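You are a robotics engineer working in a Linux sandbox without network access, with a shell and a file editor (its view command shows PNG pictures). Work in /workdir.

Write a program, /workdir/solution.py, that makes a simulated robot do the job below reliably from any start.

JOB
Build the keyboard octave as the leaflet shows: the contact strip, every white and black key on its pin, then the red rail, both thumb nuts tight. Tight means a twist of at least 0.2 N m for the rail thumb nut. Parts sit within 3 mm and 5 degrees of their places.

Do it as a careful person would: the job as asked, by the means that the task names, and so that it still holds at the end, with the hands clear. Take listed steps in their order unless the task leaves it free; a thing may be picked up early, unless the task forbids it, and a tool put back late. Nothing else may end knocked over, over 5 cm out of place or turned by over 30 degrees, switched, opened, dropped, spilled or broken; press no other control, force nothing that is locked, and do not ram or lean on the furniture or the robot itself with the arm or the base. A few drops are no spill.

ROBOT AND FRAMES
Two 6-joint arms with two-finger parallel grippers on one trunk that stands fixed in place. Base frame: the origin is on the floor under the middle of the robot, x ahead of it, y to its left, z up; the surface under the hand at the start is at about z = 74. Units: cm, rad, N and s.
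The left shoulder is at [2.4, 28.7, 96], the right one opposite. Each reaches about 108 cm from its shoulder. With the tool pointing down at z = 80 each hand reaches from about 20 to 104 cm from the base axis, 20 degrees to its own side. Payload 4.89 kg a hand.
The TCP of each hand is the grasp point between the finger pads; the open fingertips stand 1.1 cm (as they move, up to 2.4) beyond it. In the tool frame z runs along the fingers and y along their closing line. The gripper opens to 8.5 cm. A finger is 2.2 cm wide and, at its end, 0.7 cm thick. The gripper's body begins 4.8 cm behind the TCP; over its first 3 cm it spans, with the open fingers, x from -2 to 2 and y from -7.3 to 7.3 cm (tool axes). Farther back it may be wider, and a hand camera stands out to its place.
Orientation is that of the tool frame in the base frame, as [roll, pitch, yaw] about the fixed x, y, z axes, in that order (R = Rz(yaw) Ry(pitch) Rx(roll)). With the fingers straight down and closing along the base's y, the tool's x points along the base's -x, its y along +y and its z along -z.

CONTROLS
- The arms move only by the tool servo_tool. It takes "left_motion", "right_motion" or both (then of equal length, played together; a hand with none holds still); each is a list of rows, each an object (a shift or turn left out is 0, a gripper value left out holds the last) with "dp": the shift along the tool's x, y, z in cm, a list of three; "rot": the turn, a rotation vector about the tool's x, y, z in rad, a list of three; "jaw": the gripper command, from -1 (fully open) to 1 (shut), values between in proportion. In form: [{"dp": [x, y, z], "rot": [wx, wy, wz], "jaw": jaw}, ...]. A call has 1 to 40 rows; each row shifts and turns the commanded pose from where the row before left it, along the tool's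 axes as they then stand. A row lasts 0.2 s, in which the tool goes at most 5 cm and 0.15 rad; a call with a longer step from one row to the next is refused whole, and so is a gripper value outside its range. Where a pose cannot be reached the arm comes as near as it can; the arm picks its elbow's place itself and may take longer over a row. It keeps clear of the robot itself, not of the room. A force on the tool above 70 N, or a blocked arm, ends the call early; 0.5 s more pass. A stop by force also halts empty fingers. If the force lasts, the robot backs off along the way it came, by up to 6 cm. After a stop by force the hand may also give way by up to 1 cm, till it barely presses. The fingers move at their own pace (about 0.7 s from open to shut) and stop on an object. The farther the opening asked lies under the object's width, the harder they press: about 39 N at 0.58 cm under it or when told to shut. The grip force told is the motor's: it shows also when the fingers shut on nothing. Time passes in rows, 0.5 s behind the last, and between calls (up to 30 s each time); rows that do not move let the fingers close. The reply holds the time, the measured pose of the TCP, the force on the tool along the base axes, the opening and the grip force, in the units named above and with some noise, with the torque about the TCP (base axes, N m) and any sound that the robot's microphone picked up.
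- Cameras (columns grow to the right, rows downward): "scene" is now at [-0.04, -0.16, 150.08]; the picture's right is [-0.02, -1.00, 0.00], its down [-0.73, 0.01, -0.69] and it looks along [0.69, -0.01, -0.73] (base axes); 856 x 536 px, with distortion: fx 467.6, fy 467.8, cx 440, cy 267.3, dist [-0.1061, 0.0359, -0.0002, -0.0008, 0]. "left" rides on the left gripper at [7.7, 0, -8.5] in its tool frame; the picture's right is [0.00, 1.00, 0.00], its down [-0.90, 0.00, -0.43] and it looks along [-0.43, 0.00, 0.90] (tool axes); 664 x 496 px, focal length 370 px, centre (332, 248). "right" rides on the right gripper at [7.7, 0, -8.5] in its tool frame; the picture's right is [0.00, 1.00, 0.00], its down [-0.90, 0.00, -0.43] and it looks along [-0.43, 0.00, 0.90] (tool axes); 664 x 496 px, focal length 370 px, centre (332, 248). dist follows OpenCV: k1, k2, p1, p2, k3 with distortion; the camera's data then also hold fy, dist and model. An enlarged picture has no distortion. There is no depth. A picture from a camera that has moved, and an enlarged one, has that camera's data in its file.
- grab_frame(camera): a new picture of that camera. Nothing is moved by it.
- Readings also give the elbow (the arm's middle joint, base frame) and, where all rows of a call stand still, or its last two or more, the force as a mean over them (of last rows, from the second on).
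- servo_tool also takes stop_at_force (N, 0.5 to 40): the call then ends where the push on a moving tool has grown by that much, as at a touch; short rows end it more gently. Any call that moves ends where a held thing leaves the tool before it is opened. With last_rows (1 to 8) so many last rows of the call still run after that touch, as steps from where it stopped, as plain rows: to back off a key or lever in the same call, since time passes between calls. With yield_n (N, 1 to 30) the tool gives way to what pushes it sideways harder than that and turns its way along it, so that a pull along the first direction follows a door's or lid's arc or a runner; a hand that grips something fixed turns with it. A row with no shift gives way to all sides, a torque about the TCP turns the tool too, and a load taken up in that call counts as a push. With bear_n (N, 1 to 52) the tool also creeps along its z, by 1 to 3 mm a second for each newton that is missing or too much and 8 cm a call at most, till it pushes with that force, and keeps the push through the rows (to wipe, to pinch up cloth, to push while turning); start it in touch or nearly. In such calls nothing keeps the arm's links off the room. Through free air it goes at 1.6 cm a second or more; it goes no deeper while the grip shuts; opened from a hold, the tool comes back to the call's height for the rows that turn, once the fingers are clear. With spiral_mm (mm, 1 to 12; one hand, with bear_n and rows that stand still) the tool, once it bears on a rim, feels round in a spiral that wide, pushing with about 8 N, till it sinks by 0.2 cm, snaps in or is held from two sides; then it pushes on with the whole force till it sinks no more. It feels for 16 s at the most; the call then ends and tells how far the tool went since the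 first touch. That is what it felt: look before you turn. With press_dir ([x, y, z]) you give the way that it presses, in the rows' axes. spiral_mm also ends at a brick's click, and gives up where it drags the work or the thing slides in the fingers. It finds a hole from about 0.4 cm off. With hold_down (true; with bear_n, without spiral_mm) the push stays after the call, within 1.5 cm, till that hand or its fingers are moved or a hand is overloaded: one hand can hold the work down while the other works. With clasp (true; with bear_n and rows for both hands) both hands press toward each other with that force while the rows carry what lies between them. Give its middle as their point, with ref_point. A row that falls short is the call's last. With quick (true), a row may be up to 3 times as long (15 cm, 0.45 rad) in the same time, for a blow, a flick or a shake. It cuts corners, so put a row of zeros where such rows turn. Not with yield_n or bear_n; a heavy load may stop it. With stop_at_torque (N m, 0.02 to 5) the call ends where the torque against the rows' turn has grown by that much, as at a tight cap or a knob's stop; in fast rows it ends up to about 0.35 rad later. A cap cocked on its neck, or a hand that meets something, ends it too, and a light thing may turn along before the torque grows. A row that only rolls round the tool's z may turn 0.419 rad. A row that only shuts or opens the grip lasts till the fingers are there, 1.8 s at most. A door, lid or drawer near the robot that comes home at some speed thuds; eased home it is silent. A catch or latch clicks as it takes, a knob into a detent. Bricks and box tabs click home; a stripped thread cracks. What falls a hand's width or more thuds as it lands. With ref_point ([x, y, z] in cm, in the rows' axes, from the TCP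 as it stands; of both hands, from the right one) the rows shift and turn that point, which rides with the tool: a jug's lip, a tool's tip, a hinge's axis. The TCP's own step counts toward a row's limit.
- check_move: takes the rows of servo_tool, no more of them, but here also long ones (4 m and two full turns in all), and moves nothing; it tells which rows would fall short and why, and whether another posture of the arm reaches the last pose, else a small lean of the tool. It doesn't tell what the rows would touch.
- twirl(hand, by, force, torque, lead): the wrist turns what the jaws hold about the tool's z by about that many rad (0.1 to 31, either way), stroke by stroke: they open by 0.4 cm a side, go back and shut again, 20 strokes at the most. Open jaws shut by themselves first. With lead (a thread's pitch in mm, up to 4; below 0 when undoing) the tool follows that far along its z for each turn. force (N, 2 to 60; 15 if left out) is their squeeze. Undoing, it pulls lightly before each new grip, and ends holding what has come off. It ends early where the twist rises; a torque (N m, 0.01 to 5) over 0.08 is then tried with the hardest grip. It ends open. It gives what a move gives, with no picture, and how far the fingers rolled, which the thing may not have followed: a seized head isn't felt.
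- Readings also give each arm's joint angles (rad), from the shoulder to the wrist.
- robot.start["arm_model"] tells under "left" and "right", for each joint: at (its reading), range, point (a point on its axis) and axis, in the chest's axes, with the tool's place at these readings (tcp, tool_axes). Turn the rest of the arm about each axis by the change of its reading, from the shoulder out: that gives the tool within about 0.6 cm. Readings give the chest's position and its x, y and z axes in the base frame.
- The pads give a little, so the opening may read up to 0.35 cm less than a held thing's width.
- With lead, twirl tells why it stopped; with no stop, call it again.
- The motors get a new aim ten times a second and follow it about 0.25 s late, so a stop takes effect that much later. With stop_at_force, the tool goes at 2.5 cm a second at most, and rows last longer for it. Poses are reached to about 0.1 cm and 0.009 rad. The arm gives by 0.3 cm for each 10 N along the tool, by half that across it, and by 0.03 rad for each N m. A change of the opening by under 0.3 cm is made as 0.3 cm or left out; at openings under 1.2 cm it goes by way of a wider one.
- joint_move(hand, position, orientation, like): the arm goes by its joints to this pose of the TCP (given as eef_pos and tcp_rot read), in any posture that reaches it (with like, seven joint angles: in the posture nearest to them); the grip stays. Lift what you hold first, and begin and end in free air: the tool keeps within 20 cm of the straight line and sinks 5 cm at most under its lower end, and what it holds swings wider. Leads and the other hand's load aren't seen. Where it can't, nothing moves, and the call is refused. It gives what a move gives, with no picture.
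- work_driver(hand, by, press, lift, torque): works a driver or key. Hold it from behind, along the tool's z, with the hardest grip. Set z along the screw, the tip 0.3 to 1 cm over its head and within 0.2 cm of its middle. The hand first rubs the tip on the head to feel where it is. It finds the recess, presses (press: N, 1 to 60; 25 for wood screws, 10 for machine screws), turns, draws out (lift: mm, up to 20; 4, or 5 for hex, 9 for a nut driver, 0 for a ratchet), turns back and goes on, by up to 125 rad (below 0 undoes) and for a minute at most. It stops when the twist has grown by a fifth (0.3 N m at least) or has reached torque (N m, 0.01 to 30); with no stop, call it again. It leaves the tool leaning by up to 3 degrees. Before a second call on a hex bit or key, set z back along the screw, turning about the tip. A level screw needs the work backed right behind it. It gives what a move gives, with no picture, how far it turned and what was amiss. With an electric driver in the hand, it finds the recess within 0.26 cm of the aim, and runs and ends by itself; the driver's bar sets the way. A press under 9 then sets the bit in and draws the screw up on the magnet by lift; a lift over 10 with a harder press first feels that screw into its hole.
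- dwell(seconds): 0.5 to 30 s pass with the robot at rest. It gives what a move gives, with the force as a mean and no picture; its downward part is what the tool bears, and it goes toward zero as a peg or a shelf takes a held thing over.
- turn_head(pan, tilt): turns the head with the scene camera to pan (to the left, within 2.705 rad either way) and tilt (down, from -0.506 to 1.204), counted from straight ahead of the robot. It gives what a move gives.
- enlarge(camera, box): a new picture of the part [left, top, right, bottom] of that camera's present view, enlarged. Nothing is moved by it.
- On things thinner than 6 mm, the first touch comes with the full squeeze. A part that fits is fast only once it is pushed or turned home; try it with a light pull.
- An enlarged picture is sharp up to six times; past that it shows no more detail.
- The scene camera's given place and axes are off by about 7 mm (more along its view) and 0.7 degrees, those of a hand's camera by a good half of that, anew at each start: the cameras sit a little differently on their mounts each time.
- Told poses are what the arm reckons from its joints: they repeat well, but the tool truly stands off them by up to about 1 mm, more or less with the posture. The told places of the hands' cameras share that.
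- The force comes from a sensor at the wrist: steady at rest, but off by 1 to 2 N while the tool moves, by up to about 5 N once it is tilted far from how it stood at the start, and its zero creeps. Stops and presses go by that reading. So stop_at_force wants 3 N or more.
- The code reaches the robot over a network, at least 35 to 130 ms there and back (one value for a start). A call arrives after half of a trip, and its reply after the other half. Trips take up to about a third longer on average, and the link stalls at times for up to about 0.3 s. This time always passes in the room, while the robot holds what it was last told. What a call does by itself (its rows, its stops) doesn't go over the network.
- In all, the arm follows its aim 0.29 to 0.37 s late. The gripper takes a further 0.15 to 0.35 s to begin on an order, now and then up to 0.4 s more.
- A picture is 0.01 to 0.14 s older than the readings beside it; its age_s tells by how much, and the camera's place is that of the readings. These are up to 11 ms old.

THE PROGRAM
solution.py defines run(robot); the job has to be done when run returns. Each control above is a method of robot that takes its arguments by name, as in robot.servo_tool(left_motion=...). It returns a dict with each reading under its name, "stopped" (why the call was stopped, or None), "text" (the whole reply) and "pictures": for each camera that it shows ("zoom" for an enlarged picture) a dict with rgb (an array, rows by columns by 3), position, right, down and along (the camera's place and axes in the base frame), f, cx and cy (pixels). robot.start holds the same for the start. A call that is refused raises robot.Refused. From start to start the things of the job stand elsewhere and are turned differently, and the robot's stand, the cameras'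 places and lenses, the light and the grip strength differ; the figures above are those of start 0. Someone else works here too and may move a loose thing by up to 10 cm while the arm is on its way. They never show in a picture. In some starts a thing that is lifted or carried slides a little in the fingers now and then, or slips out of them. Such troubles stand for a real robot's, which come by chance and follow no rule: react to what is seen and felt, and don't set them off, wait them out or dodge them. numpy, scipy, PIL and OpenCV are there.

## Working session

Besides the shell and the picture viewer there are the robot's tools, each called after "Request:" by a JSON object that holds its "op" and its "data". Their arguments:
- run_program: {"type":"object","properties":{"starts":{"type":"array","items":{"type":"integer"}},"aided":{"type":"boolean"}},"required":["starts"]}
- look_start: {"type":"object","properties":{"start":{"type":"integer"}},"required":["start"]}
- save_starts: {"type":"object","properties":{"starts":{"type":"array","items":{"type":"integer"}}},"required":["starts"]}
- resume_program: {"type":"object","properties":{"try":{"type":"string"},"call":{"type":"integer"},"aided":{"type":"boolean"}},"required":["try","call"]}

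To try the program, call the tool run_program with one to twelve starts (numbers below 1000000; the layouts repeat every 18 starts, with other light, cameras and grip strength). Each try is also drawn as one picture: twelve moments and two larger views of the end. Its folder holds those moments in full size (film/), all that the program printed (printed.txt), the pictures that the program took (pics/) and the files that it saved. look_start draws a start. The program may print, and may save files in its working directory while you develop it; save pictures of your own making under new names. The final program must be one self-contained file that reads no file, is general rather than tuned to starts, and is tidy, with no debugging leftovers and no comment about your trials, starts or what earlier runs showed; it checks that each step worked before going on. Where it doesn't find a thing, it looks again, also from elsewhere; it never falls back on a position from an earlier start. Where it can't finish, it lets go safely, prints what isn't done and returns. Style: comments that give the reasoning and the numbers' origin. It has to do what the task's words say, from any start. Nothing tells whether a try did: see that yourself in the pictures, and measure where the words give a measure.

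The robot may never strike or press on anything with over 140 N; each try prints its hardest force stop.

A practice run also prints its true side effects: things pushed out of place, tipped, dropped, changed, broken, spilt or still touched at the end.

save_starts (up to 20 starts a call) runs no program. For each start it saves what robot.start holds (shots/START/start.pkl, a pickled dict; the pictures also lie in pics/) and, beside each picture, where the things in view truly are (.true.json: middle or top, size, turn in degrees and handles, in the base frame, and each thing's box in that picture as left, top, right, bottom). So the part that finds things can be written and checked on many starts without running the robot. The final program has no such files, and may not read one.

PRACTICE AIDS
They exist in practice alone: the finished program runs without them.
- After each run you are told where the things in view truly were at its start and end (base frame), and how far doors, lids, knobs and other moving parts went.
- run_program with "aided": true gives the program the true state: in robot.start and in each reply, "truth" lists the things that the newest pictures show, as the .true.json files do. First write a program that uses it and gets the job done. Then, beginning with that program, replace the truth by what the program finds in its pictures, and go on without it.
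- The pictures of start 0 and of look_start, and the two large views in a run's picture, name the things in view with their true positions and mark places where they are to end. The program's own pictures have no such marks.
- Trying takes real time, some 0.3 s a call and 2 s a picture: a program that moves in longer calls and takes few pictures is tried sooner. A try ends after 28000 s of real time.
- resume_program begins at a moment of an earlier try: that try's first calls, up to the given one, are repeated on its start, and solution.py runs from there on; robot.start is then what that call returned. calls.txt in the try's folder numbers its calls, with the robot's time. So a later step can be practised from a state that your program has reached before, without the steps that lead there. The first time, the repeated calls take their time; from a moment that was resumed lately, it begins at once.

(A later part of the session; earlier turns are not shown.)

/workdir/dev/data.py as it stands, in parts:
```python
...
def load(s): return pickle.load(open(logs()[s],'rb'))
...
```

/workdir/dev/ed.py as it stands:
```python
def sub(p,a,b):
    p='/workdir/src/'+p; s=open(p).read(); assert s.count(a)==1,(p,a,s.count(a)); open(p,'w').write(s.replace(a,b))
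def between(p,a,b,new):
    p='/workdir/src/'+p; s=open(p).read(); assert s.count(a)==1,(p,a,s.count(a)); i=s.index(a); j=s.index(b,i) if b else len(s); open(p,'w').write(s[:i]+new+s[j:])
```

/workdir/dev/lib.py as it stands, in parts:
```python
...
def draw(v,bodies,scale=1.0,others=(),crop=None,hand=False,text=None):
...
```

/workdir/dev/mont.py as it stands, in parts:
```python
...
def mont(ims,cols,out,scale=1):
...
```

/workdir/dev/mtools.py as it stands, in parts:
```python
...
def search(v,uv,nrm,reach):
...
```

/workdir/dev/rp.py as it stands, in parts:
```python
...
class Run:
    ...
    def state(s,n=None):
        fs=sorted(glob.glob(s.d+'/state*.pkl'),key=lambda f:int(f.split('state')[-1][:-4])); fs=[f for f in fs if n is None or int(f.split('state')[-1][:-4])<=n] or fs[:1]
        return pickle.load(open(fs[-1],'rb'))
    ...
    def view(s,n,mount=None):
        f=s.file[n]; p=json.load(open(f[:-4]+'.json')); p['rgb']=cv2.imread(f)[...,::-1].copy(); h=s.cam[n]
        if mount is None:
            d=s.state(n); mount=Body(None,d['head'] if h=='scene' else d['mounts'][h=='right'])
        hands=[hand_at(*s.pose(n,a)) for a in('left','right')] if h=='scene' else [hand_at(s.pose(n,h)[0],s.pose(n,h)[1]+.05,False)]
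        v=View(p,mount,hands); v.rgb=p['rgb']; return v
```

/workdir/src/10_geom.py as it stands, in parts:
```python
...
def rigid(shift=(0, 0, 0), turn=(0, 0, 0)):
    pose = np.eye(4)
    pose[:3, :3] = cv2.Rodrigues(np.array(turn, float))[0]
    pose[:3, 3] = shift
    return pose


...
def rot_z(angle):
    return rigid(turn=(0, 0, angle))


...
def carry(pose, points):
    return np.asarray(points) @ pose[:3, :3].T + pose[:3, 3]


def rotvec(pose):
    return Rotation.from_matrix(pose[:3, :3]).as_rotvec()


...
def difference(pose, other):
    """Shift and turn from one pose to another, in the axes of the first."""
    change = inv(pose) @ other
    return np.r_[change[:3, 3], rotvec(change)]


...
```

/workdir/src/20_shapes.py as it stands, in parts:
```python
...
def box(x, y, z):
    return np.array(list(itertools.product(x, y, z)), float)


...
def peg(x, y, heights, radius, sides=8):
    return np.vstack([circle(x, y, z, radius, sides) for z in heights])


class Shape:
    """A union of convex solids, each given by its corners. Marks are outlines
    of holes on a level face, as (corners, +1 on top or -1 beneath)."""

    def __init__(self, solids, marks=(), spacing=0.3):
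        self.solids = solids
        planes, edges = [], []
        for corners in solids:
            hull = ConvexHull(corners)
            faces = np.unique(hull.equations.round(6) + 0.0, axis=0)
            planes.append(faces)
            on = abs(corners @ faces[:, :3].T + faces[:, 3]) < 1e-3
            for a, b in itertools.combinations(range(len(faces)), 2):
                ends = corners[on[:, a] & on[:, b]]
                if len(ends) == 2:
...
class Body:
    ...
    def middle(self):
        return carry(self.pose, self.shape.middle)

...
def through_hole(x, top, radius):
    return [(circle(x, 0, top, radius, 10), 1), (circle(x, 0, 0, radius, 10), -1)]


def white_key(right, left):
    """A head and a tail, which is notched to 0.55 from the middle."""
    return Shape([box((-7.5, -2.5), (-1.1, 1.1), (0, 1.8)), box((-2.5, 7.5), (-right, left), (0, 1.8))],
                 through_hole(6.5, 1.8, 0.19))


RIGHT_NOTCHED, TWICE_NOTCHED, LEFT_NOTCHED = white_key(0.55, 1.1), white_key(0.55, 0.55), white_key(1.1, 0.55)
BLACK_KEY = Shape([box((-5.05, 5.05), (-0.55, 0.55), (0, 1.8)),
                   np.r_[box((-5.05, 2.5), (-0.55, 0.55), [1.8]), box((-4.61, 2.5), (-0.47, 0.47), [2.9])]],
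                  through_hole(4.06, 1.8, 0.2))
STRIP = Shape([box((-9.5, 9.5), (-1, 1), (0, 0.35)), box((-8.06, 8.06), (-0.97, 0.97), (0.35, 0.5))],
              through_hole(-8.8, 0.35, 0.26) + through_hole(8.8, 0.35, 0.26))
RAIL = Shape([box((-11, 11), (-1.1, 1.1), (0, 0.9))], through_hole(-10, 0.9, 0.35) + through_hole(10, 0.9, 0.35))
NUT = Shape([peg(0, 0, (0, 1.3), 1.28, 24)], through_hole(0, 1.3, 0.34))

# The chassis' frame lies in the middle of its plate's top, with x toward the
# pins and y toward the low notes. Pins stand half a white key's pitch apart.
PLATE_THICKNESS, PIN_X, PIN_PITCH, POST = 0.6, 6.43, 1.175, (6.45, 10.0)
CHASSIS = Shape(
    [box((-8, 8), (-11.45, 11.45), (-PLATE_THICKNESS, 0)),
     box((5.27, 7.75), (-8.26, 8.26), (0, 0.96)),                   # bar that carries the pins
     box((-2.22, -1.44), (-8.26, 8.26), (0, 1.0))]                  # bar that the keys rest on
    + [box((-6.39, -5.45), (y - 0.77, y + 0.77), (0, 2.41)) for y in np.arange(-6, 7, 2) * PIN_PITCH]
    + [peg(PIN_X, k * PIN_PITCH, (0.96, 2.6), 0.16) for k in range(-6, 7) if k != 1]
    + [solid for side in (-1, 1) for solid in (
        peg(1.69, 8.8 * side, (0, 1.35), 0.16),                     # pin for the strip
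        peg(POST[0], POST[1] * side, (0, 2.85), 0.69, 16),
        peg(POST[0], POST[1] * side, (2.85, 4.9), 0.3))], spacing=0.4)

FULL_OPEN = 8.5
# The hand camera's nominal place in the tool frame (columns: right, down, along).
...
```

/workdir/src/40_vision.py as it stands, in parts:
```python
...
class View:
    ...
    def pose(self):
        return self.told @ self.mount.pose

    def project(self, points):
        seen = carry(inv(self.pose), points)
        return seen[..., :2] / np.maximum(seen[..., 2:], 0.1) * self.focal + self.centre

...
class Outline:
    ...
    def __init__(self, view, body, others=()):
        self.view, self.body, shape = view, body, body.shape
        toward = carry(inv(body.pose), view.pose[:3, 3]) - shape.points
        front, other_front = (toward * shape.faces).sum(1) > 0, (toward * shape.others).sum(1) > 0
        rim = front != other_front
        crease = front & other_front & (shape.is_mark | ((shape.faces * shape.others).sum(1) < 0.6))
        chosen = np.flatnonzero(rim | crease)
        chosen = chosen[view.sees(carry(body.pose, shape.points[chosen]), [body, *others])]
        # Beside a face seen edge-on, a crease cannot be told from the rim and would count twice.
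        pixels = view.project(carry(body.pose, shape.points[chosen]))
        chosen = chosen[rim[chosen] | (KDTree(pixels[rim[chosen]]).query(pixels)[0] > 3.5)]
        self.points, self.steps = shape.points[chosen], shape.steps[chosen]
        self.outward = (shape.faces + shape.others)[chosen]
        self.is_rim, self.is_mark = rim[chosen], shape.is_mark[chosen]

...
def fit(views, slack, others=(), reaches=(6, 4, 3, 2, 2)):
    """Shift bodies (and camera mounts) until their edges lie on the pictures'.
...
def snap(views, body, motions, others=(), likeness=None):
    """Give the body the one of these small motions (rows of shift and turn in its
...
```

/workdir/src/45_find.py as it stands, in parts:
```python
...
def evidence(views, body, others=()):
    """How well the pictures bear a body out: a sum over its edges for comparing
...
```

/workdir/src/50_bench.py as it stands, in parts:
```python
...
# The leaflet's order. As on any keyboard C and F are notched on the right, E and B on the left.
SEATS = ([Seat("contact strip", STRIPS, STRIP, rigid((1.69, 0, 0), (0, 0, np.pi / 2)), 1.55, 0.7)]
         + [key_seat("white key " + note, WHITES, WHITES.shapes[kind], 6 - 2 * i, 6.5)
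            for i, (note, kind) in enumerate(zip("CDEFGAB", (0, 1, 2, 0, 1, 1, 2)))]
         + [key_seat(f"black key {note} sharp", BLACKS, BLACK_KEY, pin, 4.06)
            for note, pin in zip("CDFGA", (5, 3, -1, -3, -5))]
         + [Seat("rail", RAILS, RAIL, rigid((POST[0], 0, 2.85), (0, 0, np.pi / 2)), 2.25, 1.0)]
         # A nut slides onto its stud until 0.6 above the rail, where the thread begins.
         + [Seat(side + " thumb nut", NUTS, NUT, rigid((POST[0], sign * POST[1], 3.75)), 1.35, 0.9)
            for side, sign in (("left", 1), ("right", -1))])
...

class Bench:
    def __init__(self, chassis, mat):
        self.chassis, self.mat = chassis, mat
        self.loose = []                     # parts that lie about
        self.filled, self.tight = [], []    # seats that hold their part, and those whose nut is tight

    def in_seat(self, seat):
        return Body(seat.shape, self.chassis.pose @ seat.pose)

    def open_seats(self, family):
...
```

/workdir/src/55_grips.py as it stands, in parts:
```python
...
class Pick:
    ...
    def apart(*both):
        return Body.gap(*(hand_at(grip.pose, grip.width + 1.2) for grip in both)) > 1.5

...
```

View /workdir/pics/m.png

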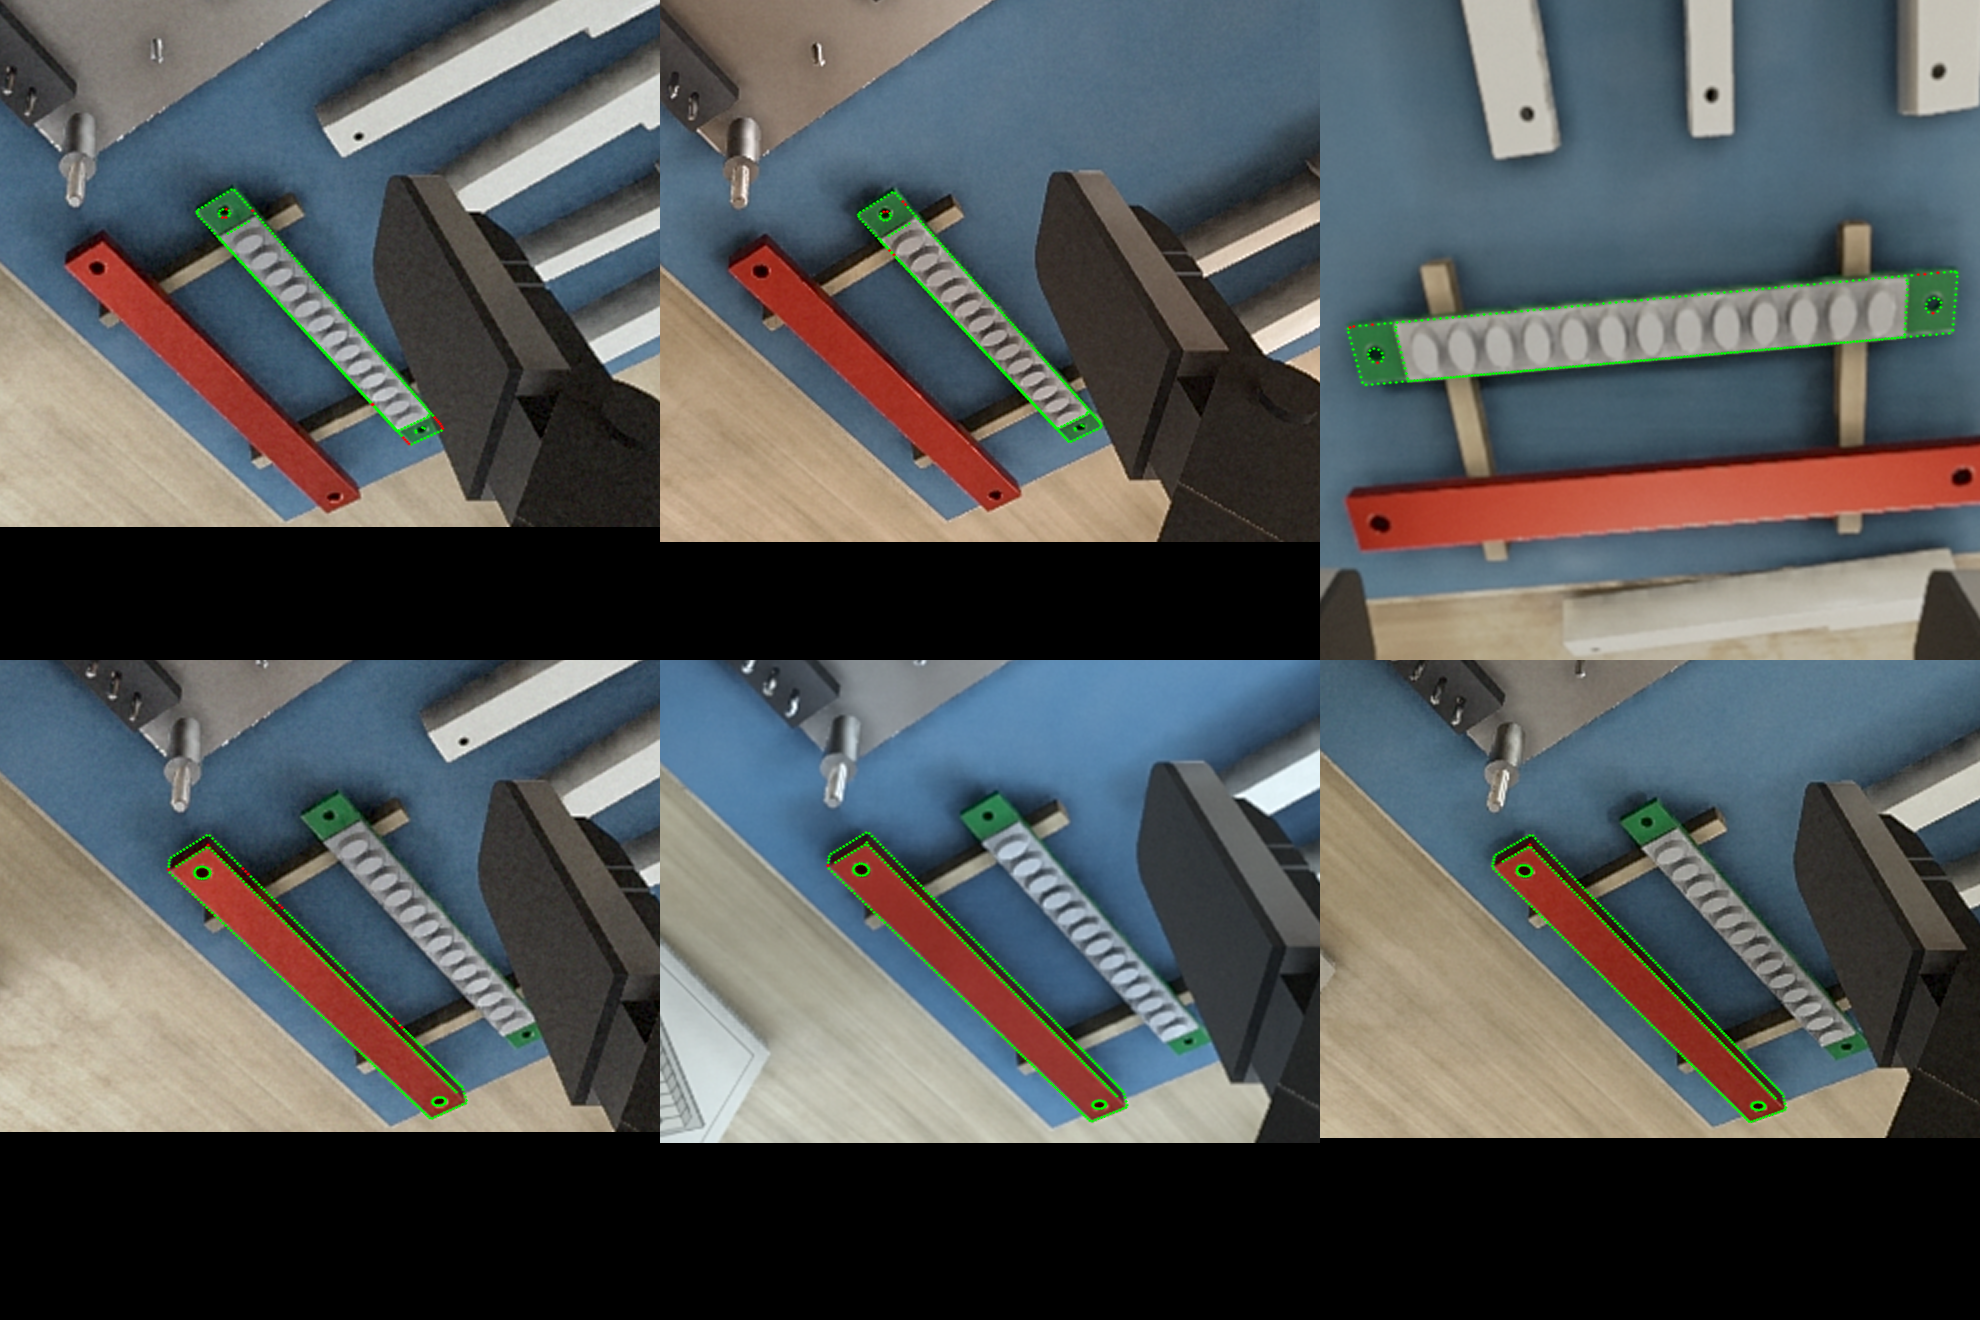

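```bash
cd /workdir; python - <<'E'
exec(open('/workdir/dev/ed.py').read())
sub('20_shapes.py','''    of holes on a level face, as (corners, +1 on top or -1 beneath)."""

    def __init__(self, solids, marks=(), spacing=0.3):
        self.solids = solids
''','''    of holes on a level face, as (corners, +1 on top or -1 beneath)."""

    def __init__(self, solids, marks=(), spacing=0.3, glossy=False):
        self.solids, self.marks, self.glossy = solids, marks, glossy
''')
between('20_shapes.py','def white_key(','FULL_OPEN =','''def white_key(right, left):
    """A head and a tail, which is notched to 0.545 from the middle."""
    return Shape([box((-7.5, -2.7), (-1.115, 1.115), (0, 1.8)), box((-2.7, 7.5), (-right, left), (0, 1.8))],
                 through_hole(6.5, 1.8, 0.2), spacing=0.2)


RIGHT_NOTCHED, LEFT_NOTCHED = white_key(0.545, 1.115), white_key(1.115, 0.545)
TWICE_NOTCHED = white_key(0.545, 0.545)
BLACK_KEY = Shape([np.r_[box((-5.05, 2.5), (-0.55, 0.55), (0, 1.8)), box((-4.55, 2.5), (-0.46, 0.46), [2.9])],
                   box((2.5, 5.05), (-0.55, 0.55), (0, 1.8))], through_hole(4.05, 1.8, 0.21), 0.2, glossy=True)
STRIP = Shape([box((-9.5, 9.5), (-1, 1), (0, 0.3)), box((-7.95, 7.95), (-0.9, 0.9), (0.3, 0.45))],
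              through_hole(-8.8, 0.3, 0.25) + through_hole(8.8, 0.3, 0.25))
RAIL = Shape([box((-11, 11), (-1.1, 1.1), (0, 0.9))], through_hole(-10, 0.9, 0.35) + through_hole(10, 0.9, 0.35))
NUT = Shape([peg(0, 0, (0, 1.3), 1.26, 24)], through_hole(0, 1.3, 0.34))

# The chassis' frame lies in the middle of its plate's top, with x toward the pins and y
# toward the low notes. An octave is 16.5 cm wide, and the pins stand half a white key apart.
PLATE_THICKNESS, PIN_X, PIN_PITCH, STUD_Y = 0.6, 6.5, 16.5 / 14, 10.0
CHASSIS = Shape(
    [box((-8, 8), (-11.45, 11.45), (-PLATE_THICKNESS, 0)),
     box((5.3, 7.8), (-8.3, 8.3), (0, 1.0)),                        # bar that carries the pins
     box((-2.2, -1.4), (-8.3, 8.3), (0, 1.0))]                      # bar that the keys rest on
    + [box((-6.39, -5.45), (y - 0.79, y + 0.79), (0, 2.44)) for y in np.arange(-6, 7, 2) * PIN_PITCH]
    + [peg(PIN_X, k * PIN_PITCH, (1.0, 2.6), 0.15) for k in range(-6, 7) if k != 1]
    + [solid for side in (-1, 1) for solid in (
        peg(1.7, 8.8 * side, (0, 1.35), 0.16),                      # pin for the strip
        peg(PIN_X, STUD_Y * side, (0, 2.85), 0.7, 16),
        peg(PIN_X, STUD_Y * side, (2.85, 4.9), 0.3))], spacing=0.4)

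''')
sub('50_bench.py','rigid((1.69, 0, 0)','rigid((1.7, 0, 0)')
sub('50_bench.py','pin, 4.06)','pin, 4.05)')
sub('50_bench.py','rigid((POST[0], 0, 2.85)','rigid((PIN_X, 0, 2.85)')
sub('50_bench.py','rigid((POST[0], sign * POST[1], 3.75))','rigid((PIN_X, sign * STUD_Y, 3.75))')
sub('50_bench.py','''class Bench:
''','''@lru_cache(maxsize=2)
def built_shape(seats):
    """The chassis together with the parts in these seats."""
    return Shape(CHASSIS.solids + [carry(seat.pose, solid) for seat in seats for solid in seat.shape.solids],
                 [(carry(seat.pose, ring), side) for seat in seats for ring, side in seat.shape.marks], spacing=0.4)


class Bench:
''')
sub('40_vision.py','''        crease = front & other_front & (shape.is_mark | ((shape.faces * shape.others).sum(1) < 0.6))
''','''        flattest = 0.95 if shape.glossy else 0.6    # cosine of the least bend that shows
        crease = front & other_front & (shape.is_mark | ((shape.faces * shape.others).sum(1) < flattest))
''')
sub('40_vision.py','''        # Beside a face seen edge-on, a crease cannot be told from the rim and would count twice.
        pixels = view.project(carry(body.pose, shape.points[chosen]))
        chosen = chosen[rim[chosen] | (KDTree(pixels[rim[chosen]]).query(pixels)[0] > 3.5)]
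''','''        # The two edges of a face seen edge-on cannot be told apart. Of a matt
        # face the rim shows; a glossy one mirrors what is beyond, so its crease does.
        pixels, shows = view.project(carry(body.pose, shape.points[chosen])), (crease if shape.glossy else rim)[chosen]
        chosen = chosen[shows | (KDTree(pixels[shows]).query(pixels)[0] > 3.5)]
''')
E
cat > dev/h_data.py <<'E'
# in-hand samples from the traces of the old build
import re,sys,glob,pickle
ns={}
for f in sorted(glob.glob('/workdir/src_old/[1-9]*.py')): exec(compile(open(f).read(),f,'exec'),ns)
import numpy as np
out=[]
for name in('014_start0','014_start5'):
    g=seat=None; filled=[]; att=0
    for l in open('/workdir/runs/%s/trace.txt'%name):
        n=int(l[1:].split()[0])
        m=re.search(r'take ([a-z ]+)(\d) .* ([lr]) x(\S+) z(\S+) lean(\S+) fl(\d) ',l)
        if m:
            fam=[f for f in ns['STEPS'] if f.name==m[1]][0]; sh=fam.shapes[int(m[2])]
            def d(g): t=ns['carry'](g.pose,[0,0,ns['tip_reach'](g.width)]); return abs(t[0]-float(m[4]))+abs(t[2]-float(m[5]))+abs(np.arcsin(g.pose[0,2])-float(m[6]))+abs((g.pose[0,0]>0)-int(m[7]))
            g=min(ns['grips'](fam,sh,0),key=d); seat=None; att+=1
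        m=re.search(r'insert ((?:white|black|contact|rail).*?) \[',l)
        if m and '!' not in l: seat=[i for i,s in enumerate(ns['SEATS']) if s.name==m[1]][0]
        if 'put_down' in l: seat=None
        if 'pressed True' in l: filled.append(seat)
        m=re.search(r'load .* in chassis \[(.*?)\]',l)
        if m and seat is not None: out.append(dict(run=name,n=n,grip=g.pose,width=g.width,seat=seat,filled=list(filled),att=att,z=float(m[1].split()[2])))
pickle.dump(out,open('/workdir/dev/held.pkl','wb')); print(len(out))
E
python dev/h_data.py
cat > dev/h_fit.py <<'E'
exec(open('/workdir/dev/lib.py').read())
H=pickle.load(open('/workdir/dev/held.pkl','rb')); RR={n:Run(n) for n in('014_start0','014_start5')}
DEG=np.array([1,1,1,57.3,57.3,57.3])
def setup(h):
    R=RR[h['run']]; v=R.view(h['n']); tool=R.pose(h['n'],R.cam[h['n']])[0]; seat=SEATS[h['seat']]
    part=Body(seat.shape,tool@inv(h['grip'])); ch=Body(built_shape(tuple(SEATS[i] for i in h['filled'])),R.state(22)['chassis'])
    return R,v,tool,seat,part,ch
def rel(ch,seat,part):
    P=inv(ch.pose)@part.pose; S=seat.pose
    if (P[:3,0]@S[:3,0])<0: S=S@rot_z(np.pi)
    return np.r_[P[:3,3]-S[:3,3],rotvec(P@inv(S))]
if __name__=='__main__':
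  ims=[]; cnt={}
  for h in H:
    cnt[h['run'],h['att']]=cnt.get((h['run'],h['att']),0)+1
    if not eval(sys.argv[1],dict(h,c=cnt[h['run'],h['att']],down=h['z']<SEATS[h['seat']].pose[2,3]+1.1)): continue
    R,v,tool,seat,part,ch=setup(h); nom=part.pose; c0=ch.pose
    g=box(np.linspace(-.4,.4,9),np.linspace(-.2,.2,9),np.linspace(-.3,.3,5))
    snap([v],part,np.c_[g,0*g],[ch]); fit([v],{part:[.3,.15,.3,.002,.03,.008]},[ch],(4,3,2,2,1.5))
    snap([v],ch,np.c_[g,0*g],[part]); fit([v],{ch:[.3,.3,.3,.003,.003,.008]},[part],(4,3,2,2,1.5))
    print(h['run'][-1],h['n'],R.cam[h['n']][0],seat.name[:11].ljust(11),'hand',(difference(nom,part.pose)*DEG).round(2),'%.2f'%evidence([v],part,[ch])[1],'ch',(difference(c0,ch.pose)*DEG).round(2),'%.2f'%evidence([v],ch,[part])[1],'REL',(rel(ch,seat,part)*DEG).round(2))
    ims.append(draw(v,[part,ch],1.,text=str(h['n'])))
  mont(ims[::max(1,len(ims)//6)][:6],3,'/workdir/pics/m.png')
E
time OMP_NUM_THREADS=1 python dev/h_fit.py "seat<8 and (c==2 or down)"
```

```text
315
0 99 l contact str hand [ 0.03  0.05 -0.01 -0.01 -0.26 -0.02] 0.83 ch [-0.04  0.1  -0.01 -0.04 -0.09  0.23] 0.97 REL [ 0.06 -0.02  2.1   0.53 -0.01 -0.23]
0 116 l contact str hand [ 0.04  0.07  0.02 -0.01 -0.32  0.12] 0.86 ch [-0.06  0.12 -0.   -0.03  0.13  0.24] 0.97 REL [-0.04 -0.03  0.22  0.63 -0.63  0.13]
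0 141 r white key E hand [-0.15  0.01  0.05  0.    0.8   0.03] 0.96 ch [ 0.03 -0.01 -0.04  0.03 -0.08  0.04] 0.86 REL [-0.04  0.05  2.41 -0.24 -1.63  0.23]
0 143 r white key E hand [-0.12  0.02  0.06  0.    0.75  0.06] 0.96 ch [ 0.02 -0.02 -0.02  0.03 -0.04  0.03] 0.81 REL [-0.03 -0.07  0.13 -0.24 -0.59 -0.03]
0 157 r white key A hand [ 0.02  0.05 -0.31 -0.   -1.76  0.19] 1.00 ch [ 0.02 -0.   -0.08  0.   -0.14  0.07] 0.85 REL [-0.08  0.01  2.25  0.09 -0.81  0.25]
0 159 r white key A hand [ 0.01  0.03 -0.31  0.   -1.7   0.18] 1.00 ch [ 0.03 -0.03 -0.09 -0.07 -0.18  0.06] 0.86 REL [-0.09  0.06  0.14  0.16 -0.25 -0.22]
0 174 l white key B hand [ 0.01 -0.04  0.07  0.    0.12  0.25] 0.98 ch [ 0.01  0.06 -0.08 -0.17 -0.11  0.35] 0.79 REL [ 0.26  0.09  2.19  0.08  0.52 -0.16]
0 181 l white key B hand [ 0.02 -0.03  0.1  -0.    0.03  0.1 ] 0.96 ch [ 0.03  0.09 -0.08 -0.54 -0.01  0.15] 0.92 REL [ 0.04 -0.09  0.4   0.27 -0.76  0.12]
0 196 r white key G hand [-0.09  0.03 -0.04  0.    0.43  0.13] 1.00 ch [ 0.   -0.03 -0.08  0.14 -0.12  0.1 ] 0.86 REL [-0.01  0.11  2.33  0.06  0.55  0.09]
0 198 r white key G hand [-0.13  0.03  0.01  0.    0.29  0.19] 1.00 ch [ 0.01 -0.04 -0.05  0.16 -0.09  0.11] 0.82 REL [-0.06  0.04  0.24 -0.48 -0.07 -0.38]
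0 212 r white key F hand [-0.02  0.   -0.02 -0.    0.15  0.02] 0.96 ch [ 0.01 -0.01 -0.07  0.03 -0.19  0.06] 0.92 REL [-0.01 -0.03  2.36  0.18  0.34 -0.39]
0 214 r white key F hand [-0.02  0.01 -0.01 -0.    0.05  0.03] 0.96 ch [ 0.02 -0.02 -0.05  0.07 -0.28  0.08] 0.89 REL [-0.06  0.    0.93 -0.34  0.33  0.2 ]
0 229 l white key D hand [-0.04 -0.06  0.05  0.    0.27  0.12] 0.97 ch [ 0.04  0.05 -0.02  0.1  -0.02  0.17] 0.88 REL [-0.13  0.06  2.37 -0.01  0.18  0.19]
0 241 l white key D hand [-0.01 -0.06  0.03  0.    0.42  0.25] 0.98 ch [ 0.03  0.05 -0.01  0.03 -0.01  0.15] 0.94 REL [0.06 0.01 0.26 0.06 0.09 0.35]
0 255 l white key C hand [-0.03 -0.03  0.13 -0.    0.25  0.05] 0.98 ch [ 0.05  0.07 -0.02  0.24 -0.    0.11] 0.85 REL [-0.09  0.    2.27 -0.34  0.14  0.11]
0 257 l white key C hand [-0.06 -0.02  0.12 -0.    0.17  0.12] 0.97 ch [ 0.03  0.07 -0.06  0.32 -0.04  0.12] 0.77 REL [ 0.   -0.06  0.33 -0.41 -0.18  0.12]
5 99 l contact str hand [ 0.15 -0.14  0.19  0.    0.34 -0.  ] 0.71 ch [ 0.07 -0.11  0.   -0.11 -0.19  0.02] 0.93 REL [ 0.01  0.08  2.18  0.62  0.5  -0.24]
5 101 l contact str hand [ 0.16 -0.12  0.33  0.    1.21 -0.3 ] 0.87 ch [ 0.04 -0.1   0.02  0.   -0.12 -0.03] 0.93 REL [ 0.03  0.03  0.65  1.37  0.31 -0.5 ]
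5 115 l white key E hand [-0.01 -0.1   0.11 -0.    0.05 -0.15] 1.00 ch [ 0.11 -0.14  0.02  0.12 -0.14 -0.04] 0.85 REL [-0.03  0.09  2.35 -0.22  0.3  -0.2 ]
5 117 l white key E hand [-0.18 -0.11  0.18 -0.   -0.47 -0.07] 0.94 ch [ 0.12 -0.13  0.02  0.06 -0.23 -0.09] 0.84 REL [-0.18  0.01  0.18  0.15 -0.54  0.29]
5 131 l white key A hand [ 0.06 -0.13  0.15  0.    0.23 -0.06] 1.00 ch [ 0.14 -0.11  0.01 -0.04 -0.27 -0.05] 0.88 REL [-0.04 -0.04  2.44 -0.05  0.61 -0.21]
5 133 l white key A hand [-0.1  -0.12  0.21 -0.   -0.08 -0.11] 0.93 ch [ 0.13 -0.13  0.02 -0.12 -0.32  0.02] 0.88 REL [-0.16 -0.01  0.2  -0.09 -0.68  0.19]
5 147 l white key B hand [-0.   -0.13  0.05 -0.    0.12  0.02] 0.99 ch [ 0.12 -0.12  0.03 -0.05 -0.33  0.02] 0.88 REL [-0.06  0.    2.32 -0.27  0.21 -0.21]
5 149 l white key B hand [-0.08 -0.12  0.07 -0.   -0.41  0.04] 0.94 ch [ 0.13 -0.11  0.05 -0.05 -0.34  0.04] 0.89 REL [-0.14  0.02  0.32  0.3  -0.65 -0.21]
5 163 l white key G hand [ 0.   -0.14  0.1   0.    0.06 -0.22] 1.00 ch [ 0.12 -0.11  0.02  0.03 -0.38 -0.11] 0.92 REL [-0.05  0.01  2.38 -0.3   0.43 -0.32]
5 165 l white key G hand [ 0.   -0.13  0.09  0.    0.29 -0.23] 0.98 ch [ 0.12 -0.12  0.01 -0.02 -0.43 -0.08] 0.90 REL [-0.03 -0.    0.48  0.23 -0.19  0.17]
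5 179 l white key F hand [ 0.02 -0.13 -0.01  0.   -0.08 -0.02] 0.98 ch [ 0.15 -0.11  0.03  0.06 -0.23 -0.07] 0.89 REL [-0.08 -0.01  2.27 -0.27  0.43 -0.08]
5 181 l white key F hand [ 0.02 -0.13 -0.05  0.   -0.05 -0.05] 0.98 ch [ 0.13 -0.12 -0.01  0.29 -0.13  0.02] 0.86 REL [ 0.02  0.03  0.95 -0.38 -0.16 -0.17]
5 195 l white key D hand [ 0.   -0.12  0.16  0.   -0.23 -0.22] 1.00 ch [ 0.14 -0.13  0.02  0.08  0.02 -0.04] 0.90 REL [-0.05 -0.01  2.53  0.01 -0.54  0.19]
5 197 l white key D hand [-0.07 -0.17  0.18 -0.   -0.55 -0.16] 0.94 ch [ 0.12 -0.14 -0.    0.09  0.09  0.  ] 0.80 REL [-0.18 -0.01  0.53  0.   -0.88  0.16]
5 211 l white key C hand [-0.04 -0.15  0.05 -0.    0.19 -0.18] 1.00 ch [ 0.13 -0.13  0.03  0.18  0.02 -0.03] 0.90 REL [-0.09 -0.07  2.34 -0.28  0.56 -0.07]
5 213 l white key C hand [-0.03 -0.14  0.07 -0.    0.39 -0.05] 0.99 ch [ 0.14 -0.11  0.04  0.16  0.04 -0.09] 0.86 REL [-0.01  0.03  0.26 -0.26 -0.92 -0.01]
real	0m7.149s
user	0m6.918s
sys	0m0.192s
```

```bash
cd /workdir; wc -l src/*; cat src/00_head.py src/10_geom.py src/20_shapes.py
```

```text
    9 src/00_head.py
   80 src/10_geom.py
  160 src/20_shapes.py
  134 src/30_arm.py
  177 src/40_vision.py
  223 src/45_find.py
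   99 src/50_bench.py
  207 src/55_grips.py
  418 src/60_job.py
 1507 total
"""Build the keyboard octave: contact strip, white keys, black keys, rail, thumb nuts.

The head camera finds the chassis, on which both hand cameras are then calibrated.
Every loose part is identified from two close views, looked at once more before
it is gripped, measured in the fingers, lowered onto its pins by touch and pressed
home. A key that lies on its side is passed from hand to hand; one that lies
awkwardly is first laid on the mat. The nuts are tightened by the wrist's torque.
"""

import itertools
from dataclasses import dataclass
from functools import lru_cache

import cv2
import numpy as np
from numpy.linalg import inv, norm
from scipy.optimize import least_squares
from scipy.spatial import ConvexHull, KDTree
from scipy.spatial.transform import Rotation


class Trouble(Exception):
    """A step did not work out; the caller looks again or gives up."""


# ----------------------------------------------------------------------------
# Poses are 4 x 4 matrices; lengths are in cm and angles in rad.
# ----------------------------------------------------------------------------

def rigid(shift=(0, 0, 0), turn=(0, 0, 0)):
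    pose = np.eye(4)
    pose[:3, :3] = cv2.Rodrigues(np.array(turn, float))[0]
    pose[:3, 3] = shift
    return pose


def rot_x(angle):
    return rigid(turn=(angle, 0, 0))


def rot_y(angle):
    return rigid(turn=(0, angle, 0))


def rot_z(angle):
    return rigid(turn=(0, 0, angle))


def raised(pose, height):
    return rigid((0, 0, height)) @ pose


def backed_off(pose, distance):
    return pose @ rigid((0, 0, -distance))


def carry(pose, points):
    return np.asarray(points) @ pose[:3, :3].T + pose[:3, 3]


def rotvec(pose):
    return Rotation.from_matrix(pose[:3, :3]).as_rotvec()


def shifted(pose, change):
    """The pose after a shift and a turn (six numbers) in its own axes."""
    return pose @ rigid(change[:3], change[3:])


def difference(pose, other):
    """Shift and turn from one pose to another, in the axes of the first."""
    change = inv(pose) @ other
    return np.r_[change[:3, 3], rotvec(change)]


def heading(pose):
    return np.arctan2(pose[1, 0], pose[0, 0])


def wrap(angle):
    return (angle + np.pi) % (2 * np.pi) - np.pi


def unit(vector):
    return vector / np.maximum(norm(vector, axis=-1, keepdims=True), 1e-9)


DOWN = rot_y(np.pi)     # fingers down, closing along y, camera on the robot's side


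# ----------------------------------------------------------------------------
# Shapes. One model of each thing serves for fitting it to pictures, for
# telling what it hides, and for keeping clear of it.
# ----------------------------------------------------------------------------

def box(x, y, z):
    return np.array(list(itertools.product(x, y, z)), float)


def circle(x, y, z, radius, sides=16):
    angle = np.arange(sides) * 2 * np.pi / sides
    return np.c_[x + radius * np.cos(angle), y + radius * np.sin(angle), np.full(sides, z)]


def peg(x, y, heights, radius, sides=8):
    return np.vstack([circle(x, y, z, radius, sides) for z in heights])


class Shape:
    """A union of convex solids, each given by its corners. Marks are outlines
    of holes on a level face, as (corners, +1 on top or -1 beneath)."""

    def __init__(self, solids, marks=(), spacing=0.3, glossy=False):
        self.solids, self.marks, self.glossy = solids, marks, glossy
        planes, edges = [], []
        for corners in solids:
            hull = ConvexHull(corners)
            faces = np.unique(hull.equations.round(6) + 0.0, axis=0)
            planes.append(faces)
            on = abs(corners @ faces[:, :3].T + faces[:, 3]) < 1e-3
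            for a, b in itertools.combinations(range(len(faces)), 2):
                ends = corners[on[:, a] & on[:, b]]
                if len(ends) == 2:
                    edges.append((*ends, faces[a, :3], faces[b, :3]))
        for ring, side in marks:
            face = np.array([0, 0, side])
            edges += [(a, b, face, face) for a, b in zip(ring, np.roll(ring, 1, 0))]
        self.planes = np.vstack(planes)
        self.first = np.cumsum([0] + [len(p) for p in planes[:-1]])
        rows = []
        for a, b, face, other in edges:
            count = int(np.ceil(norm(b - a) / spacing))
            rows += [np.r_[a + (b - a) * (i + 0.5) / count, (b - a) / count, face, other] for i in range(count)]
        points, steps, faces, others = np.split(np.array(rows), 4, axis=1)
        # Where another solid covers one of its two faces, an edge is only a seam.
        self.is_mark = (faces == others).all(1)
        real = self.is_mark | ((self.gap(points + 0.02 * faces - 0.005 * others) > 0)
                               & (self.gap(points + 0.02 * others - 0.005 * faces) > 0))
        self.points, self.steps, self.faces, self.others, self.is_mark = (
            a[real] for a in (points, steps, faces, others, self.is_mark))
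        self.corners = np.vstack(solids)
        self.hull = np.r_[self.corners, self.points]
        self.middle = (self.corners.min(0) + self.corners.max(0)) / 2
        self.radius = norm(self.corners - self.middle, axis=1).max()

    def gap(self, points):
        """About how far each point lies outside the shape (inside: below zero)."""
        beyond = self.planes[:, :3] @ points.T + self.planes[:, 3:]
        return np.maximum.reduceat(beyond, self.first).min(0)

    def hides(self, points, eye):
        """Whether the line from each point to the eye passes through the shape."""
        start = self.planes[:, :3] @ points.T + self.planes[:, 3:] + 0.02
        rate = (self.planes[:, :3] @ eye + self.planes[:, 3])[:, None] + 0.02 - start
        crossing = -start / np.where(abs(rate) < 1e-9, 1e-9, rate)
        enters = np.maximum.reduceat(np.where(rate <= -1e-9, crossing, 0).clip(0), self.first)
        leaves = np.minimum.reduceat(np.where(rate > -1e-9, crossing, 1).clip(None, 1), self.first)
        return (enters < leaves).any(0)


@dataclass(eq=False)
class Body:
    shape: Shape
    pose: np.ndarray

    @property
    def middle(self):
        return carry(self.pose, self.shape.middle)

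    def gap(self, other):
        """The least distance between two bodies, to within the spacing of their edge points."""
        mine, theirs = carry(self.pose, self.shape.corners), carry(other.pose, other.shape.corners)
        apart = np.maximum(mine.min(0) - theirs.max(0), theirs.min(0) - mine.max(0)).max()
        if apart > 3:
            return apart
        return min(one.shape.gap(carry(inv(one.pose) @ two.pose, two.shape.hull)).min()
                   for one, two in ((self, other), (other, self)))


def clear(bodies, obstacles, margin):
    return all(body.gap(obstacle) > margin for obstacle in obstacles for body in bodies)


# All sizes below were measured in the hand cameras' pictures. A part's frame
# lies in the middle of its underside, with x along it, toward a key's hole.

def through_hole(x, top, radius):
    return [(circle(x, 0, top, radius, 10), 1), (circle(x, 0, 0, radius, 10), -1)]


def white_key(right, left):
    """A head and a tail, which is notched to 0.545 from the middle."""
    return Shape([box((-7.5, -2.7), (-1.115, 1.115), (0, 1.8)), box((-2.7, 7.5), (-right, left), (0, 1.8))],
                 through_hole(6.5, 1.8, 0.2), spacing=0.2)


RIGHT_NOTCHED, LEFT_NOTCHED = white_key(0.545, 1.115), white_key(1.115, 0.545)
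TWICE_NOTCHED = white_key(0.545, 0.545)
BLACK_KEY = Shape([np.r_[box((-5.05, 2.5), (-0.55, 0.55), (0, 1.8)), box((-4.55, 2.5), (-0.46, 0.46), [2.9])],
                   box((2.5, 5.05), (-0.55, 0.55), (0, 1.8))], through_hole(4.05, 1.8, 0.21), 0.2, glossy=True)
STRIP = Shape([box((-9.5, 9.5), (-1, 1), (0, 0.3)), box((-7.95, 7.95), (-0.9, 0.9), (0.3, 0.45))],
              through_hole(-8.8, 0.3, 0.25) + through_hole(8.8, 0.3, 0.25))
RAIL = Shape([box((-11, 11), (-1.1, 1.1), (0, 0.9))], through_hole(-10, 0.9, 0.35) + through_hole(10, 0.9, 0.35))
NUT = Shape([peg(0, 0, (0, 1.3), 1.26, 24)], through_hole(0, 1.3, 0.34))

# The chassis' frame lies in the middle of its plate's top, with x toward the pins and y
# toward the low notes. An octave is 16.5 cm wide, and the pins stand half a white key apart.
PLATE_THICKNESS, PIN_X, PIN_PITCH, STUD_Y = 0.6, 6.5, 16.5 / 14, 10.0
CHASSIS = Shape(
    [box((-8, 8), (-11.45, 11.45), (-PLATE_THICKNESS, 0)),
     box((5.3, 7.8), (-8.3, 8.3), (0, 1.0)),                        # bar that carries the pins
     box((-2.2, -1.4), (-8.3, 8.3), (0, 1.0))]                      # bar that the keys rest on
    + [box((-6.39, -5.45), (y - 0.79, y + 0.79), (0, 2.44)) for y in np.arange(-6, 7, 2) * PIN_PITCH]
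    + [peg(PIN_X, k * PIN_PITCH, (1.0, 2.6), 0.15) for k in range(-6, 7) if k != 1]
    + [solid for side in (-1, 1) for solid in (
        peg(1.7, 8.8 * side, (0, 1.35), 0.16),                      # pin for the strip
        peg(PIN_X, STUD_Y * side, (0, 2.85), 0.7, 16),
        peg(PIN_X, STUD_Y * side, (2.85, 4.9), 0.3))], spacing=0.4)

FULL_OPEN = 8.5
# The hand camera's nominal place in the tool frame (columns: right, down, along).
CAMERA = rigid((7.7, 0, -8.5), (0, -np.radians(25.5), 0)) @ rot_z(np.pi / 2)


def tip_reach(opening):
    """How far the fingertips stand beyond the TCP. They swing on links 5.7 cm
    long, from 1.1 cm when open to 2.4 cm when nearly shut."""
    return np.sqrt(5.7 ** 2 - (opening / 2 - 0.6) ** 2) - 3.3


@lru_cache(maxsize=None)
def hand_shape(opening, with_camera):
    """Pads, pad carriers, finger links, body and camera in the tool frame."""
    inner, tip = opening / 2, tip_reach(opening)
    sections = [(1.1, [(inner, tip), (inner + 0.7, tip), (inner + 0.7, tip - 3.75), (inner, tip - 3.75)]),
                (1.1, [(inner + 0.5, tip - 0.63), (inner + 1.15, tip - 0.63), (inner + 1.4, tip - 1.15),
                       (inner + 1.5, tip - 3.75), (inner + 0.5, tip - 3.75)]),
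                (1.4, [(inner + 1.4, tip - 3.4), (inner + 3.1, tip - 4.7), (max(6.3, inner + 3.1), -5.8),
                       (6.5, -8.5), (2, -8.5)]),
                (2.0, [(inner, tip - 3.9), (inner + 1.4, tip - 3.9), (2.2, -8.5), (0.6, -8.5)])]
    solids = [np.array([(x, side * y, z) for y, z in outline for x in (-half, half)])
              for half, outline in sections for side in (-1, 1)]
    camera = carry(CAMERA, box((-3, 3), (-2.2, 2.2), (-3.5, 0.3)))
    return Shape(solids + [peg(0, 0, (-26, -7.8), 4.8)] + [camera] * with_camera, spacing=0.6)


def hand_at(pose, opening, with_camera=True):
    return Body(hand_shape(round(float(np.clip(opening, 0, FULL_OPEN)), 1), with_camera), pose)
```

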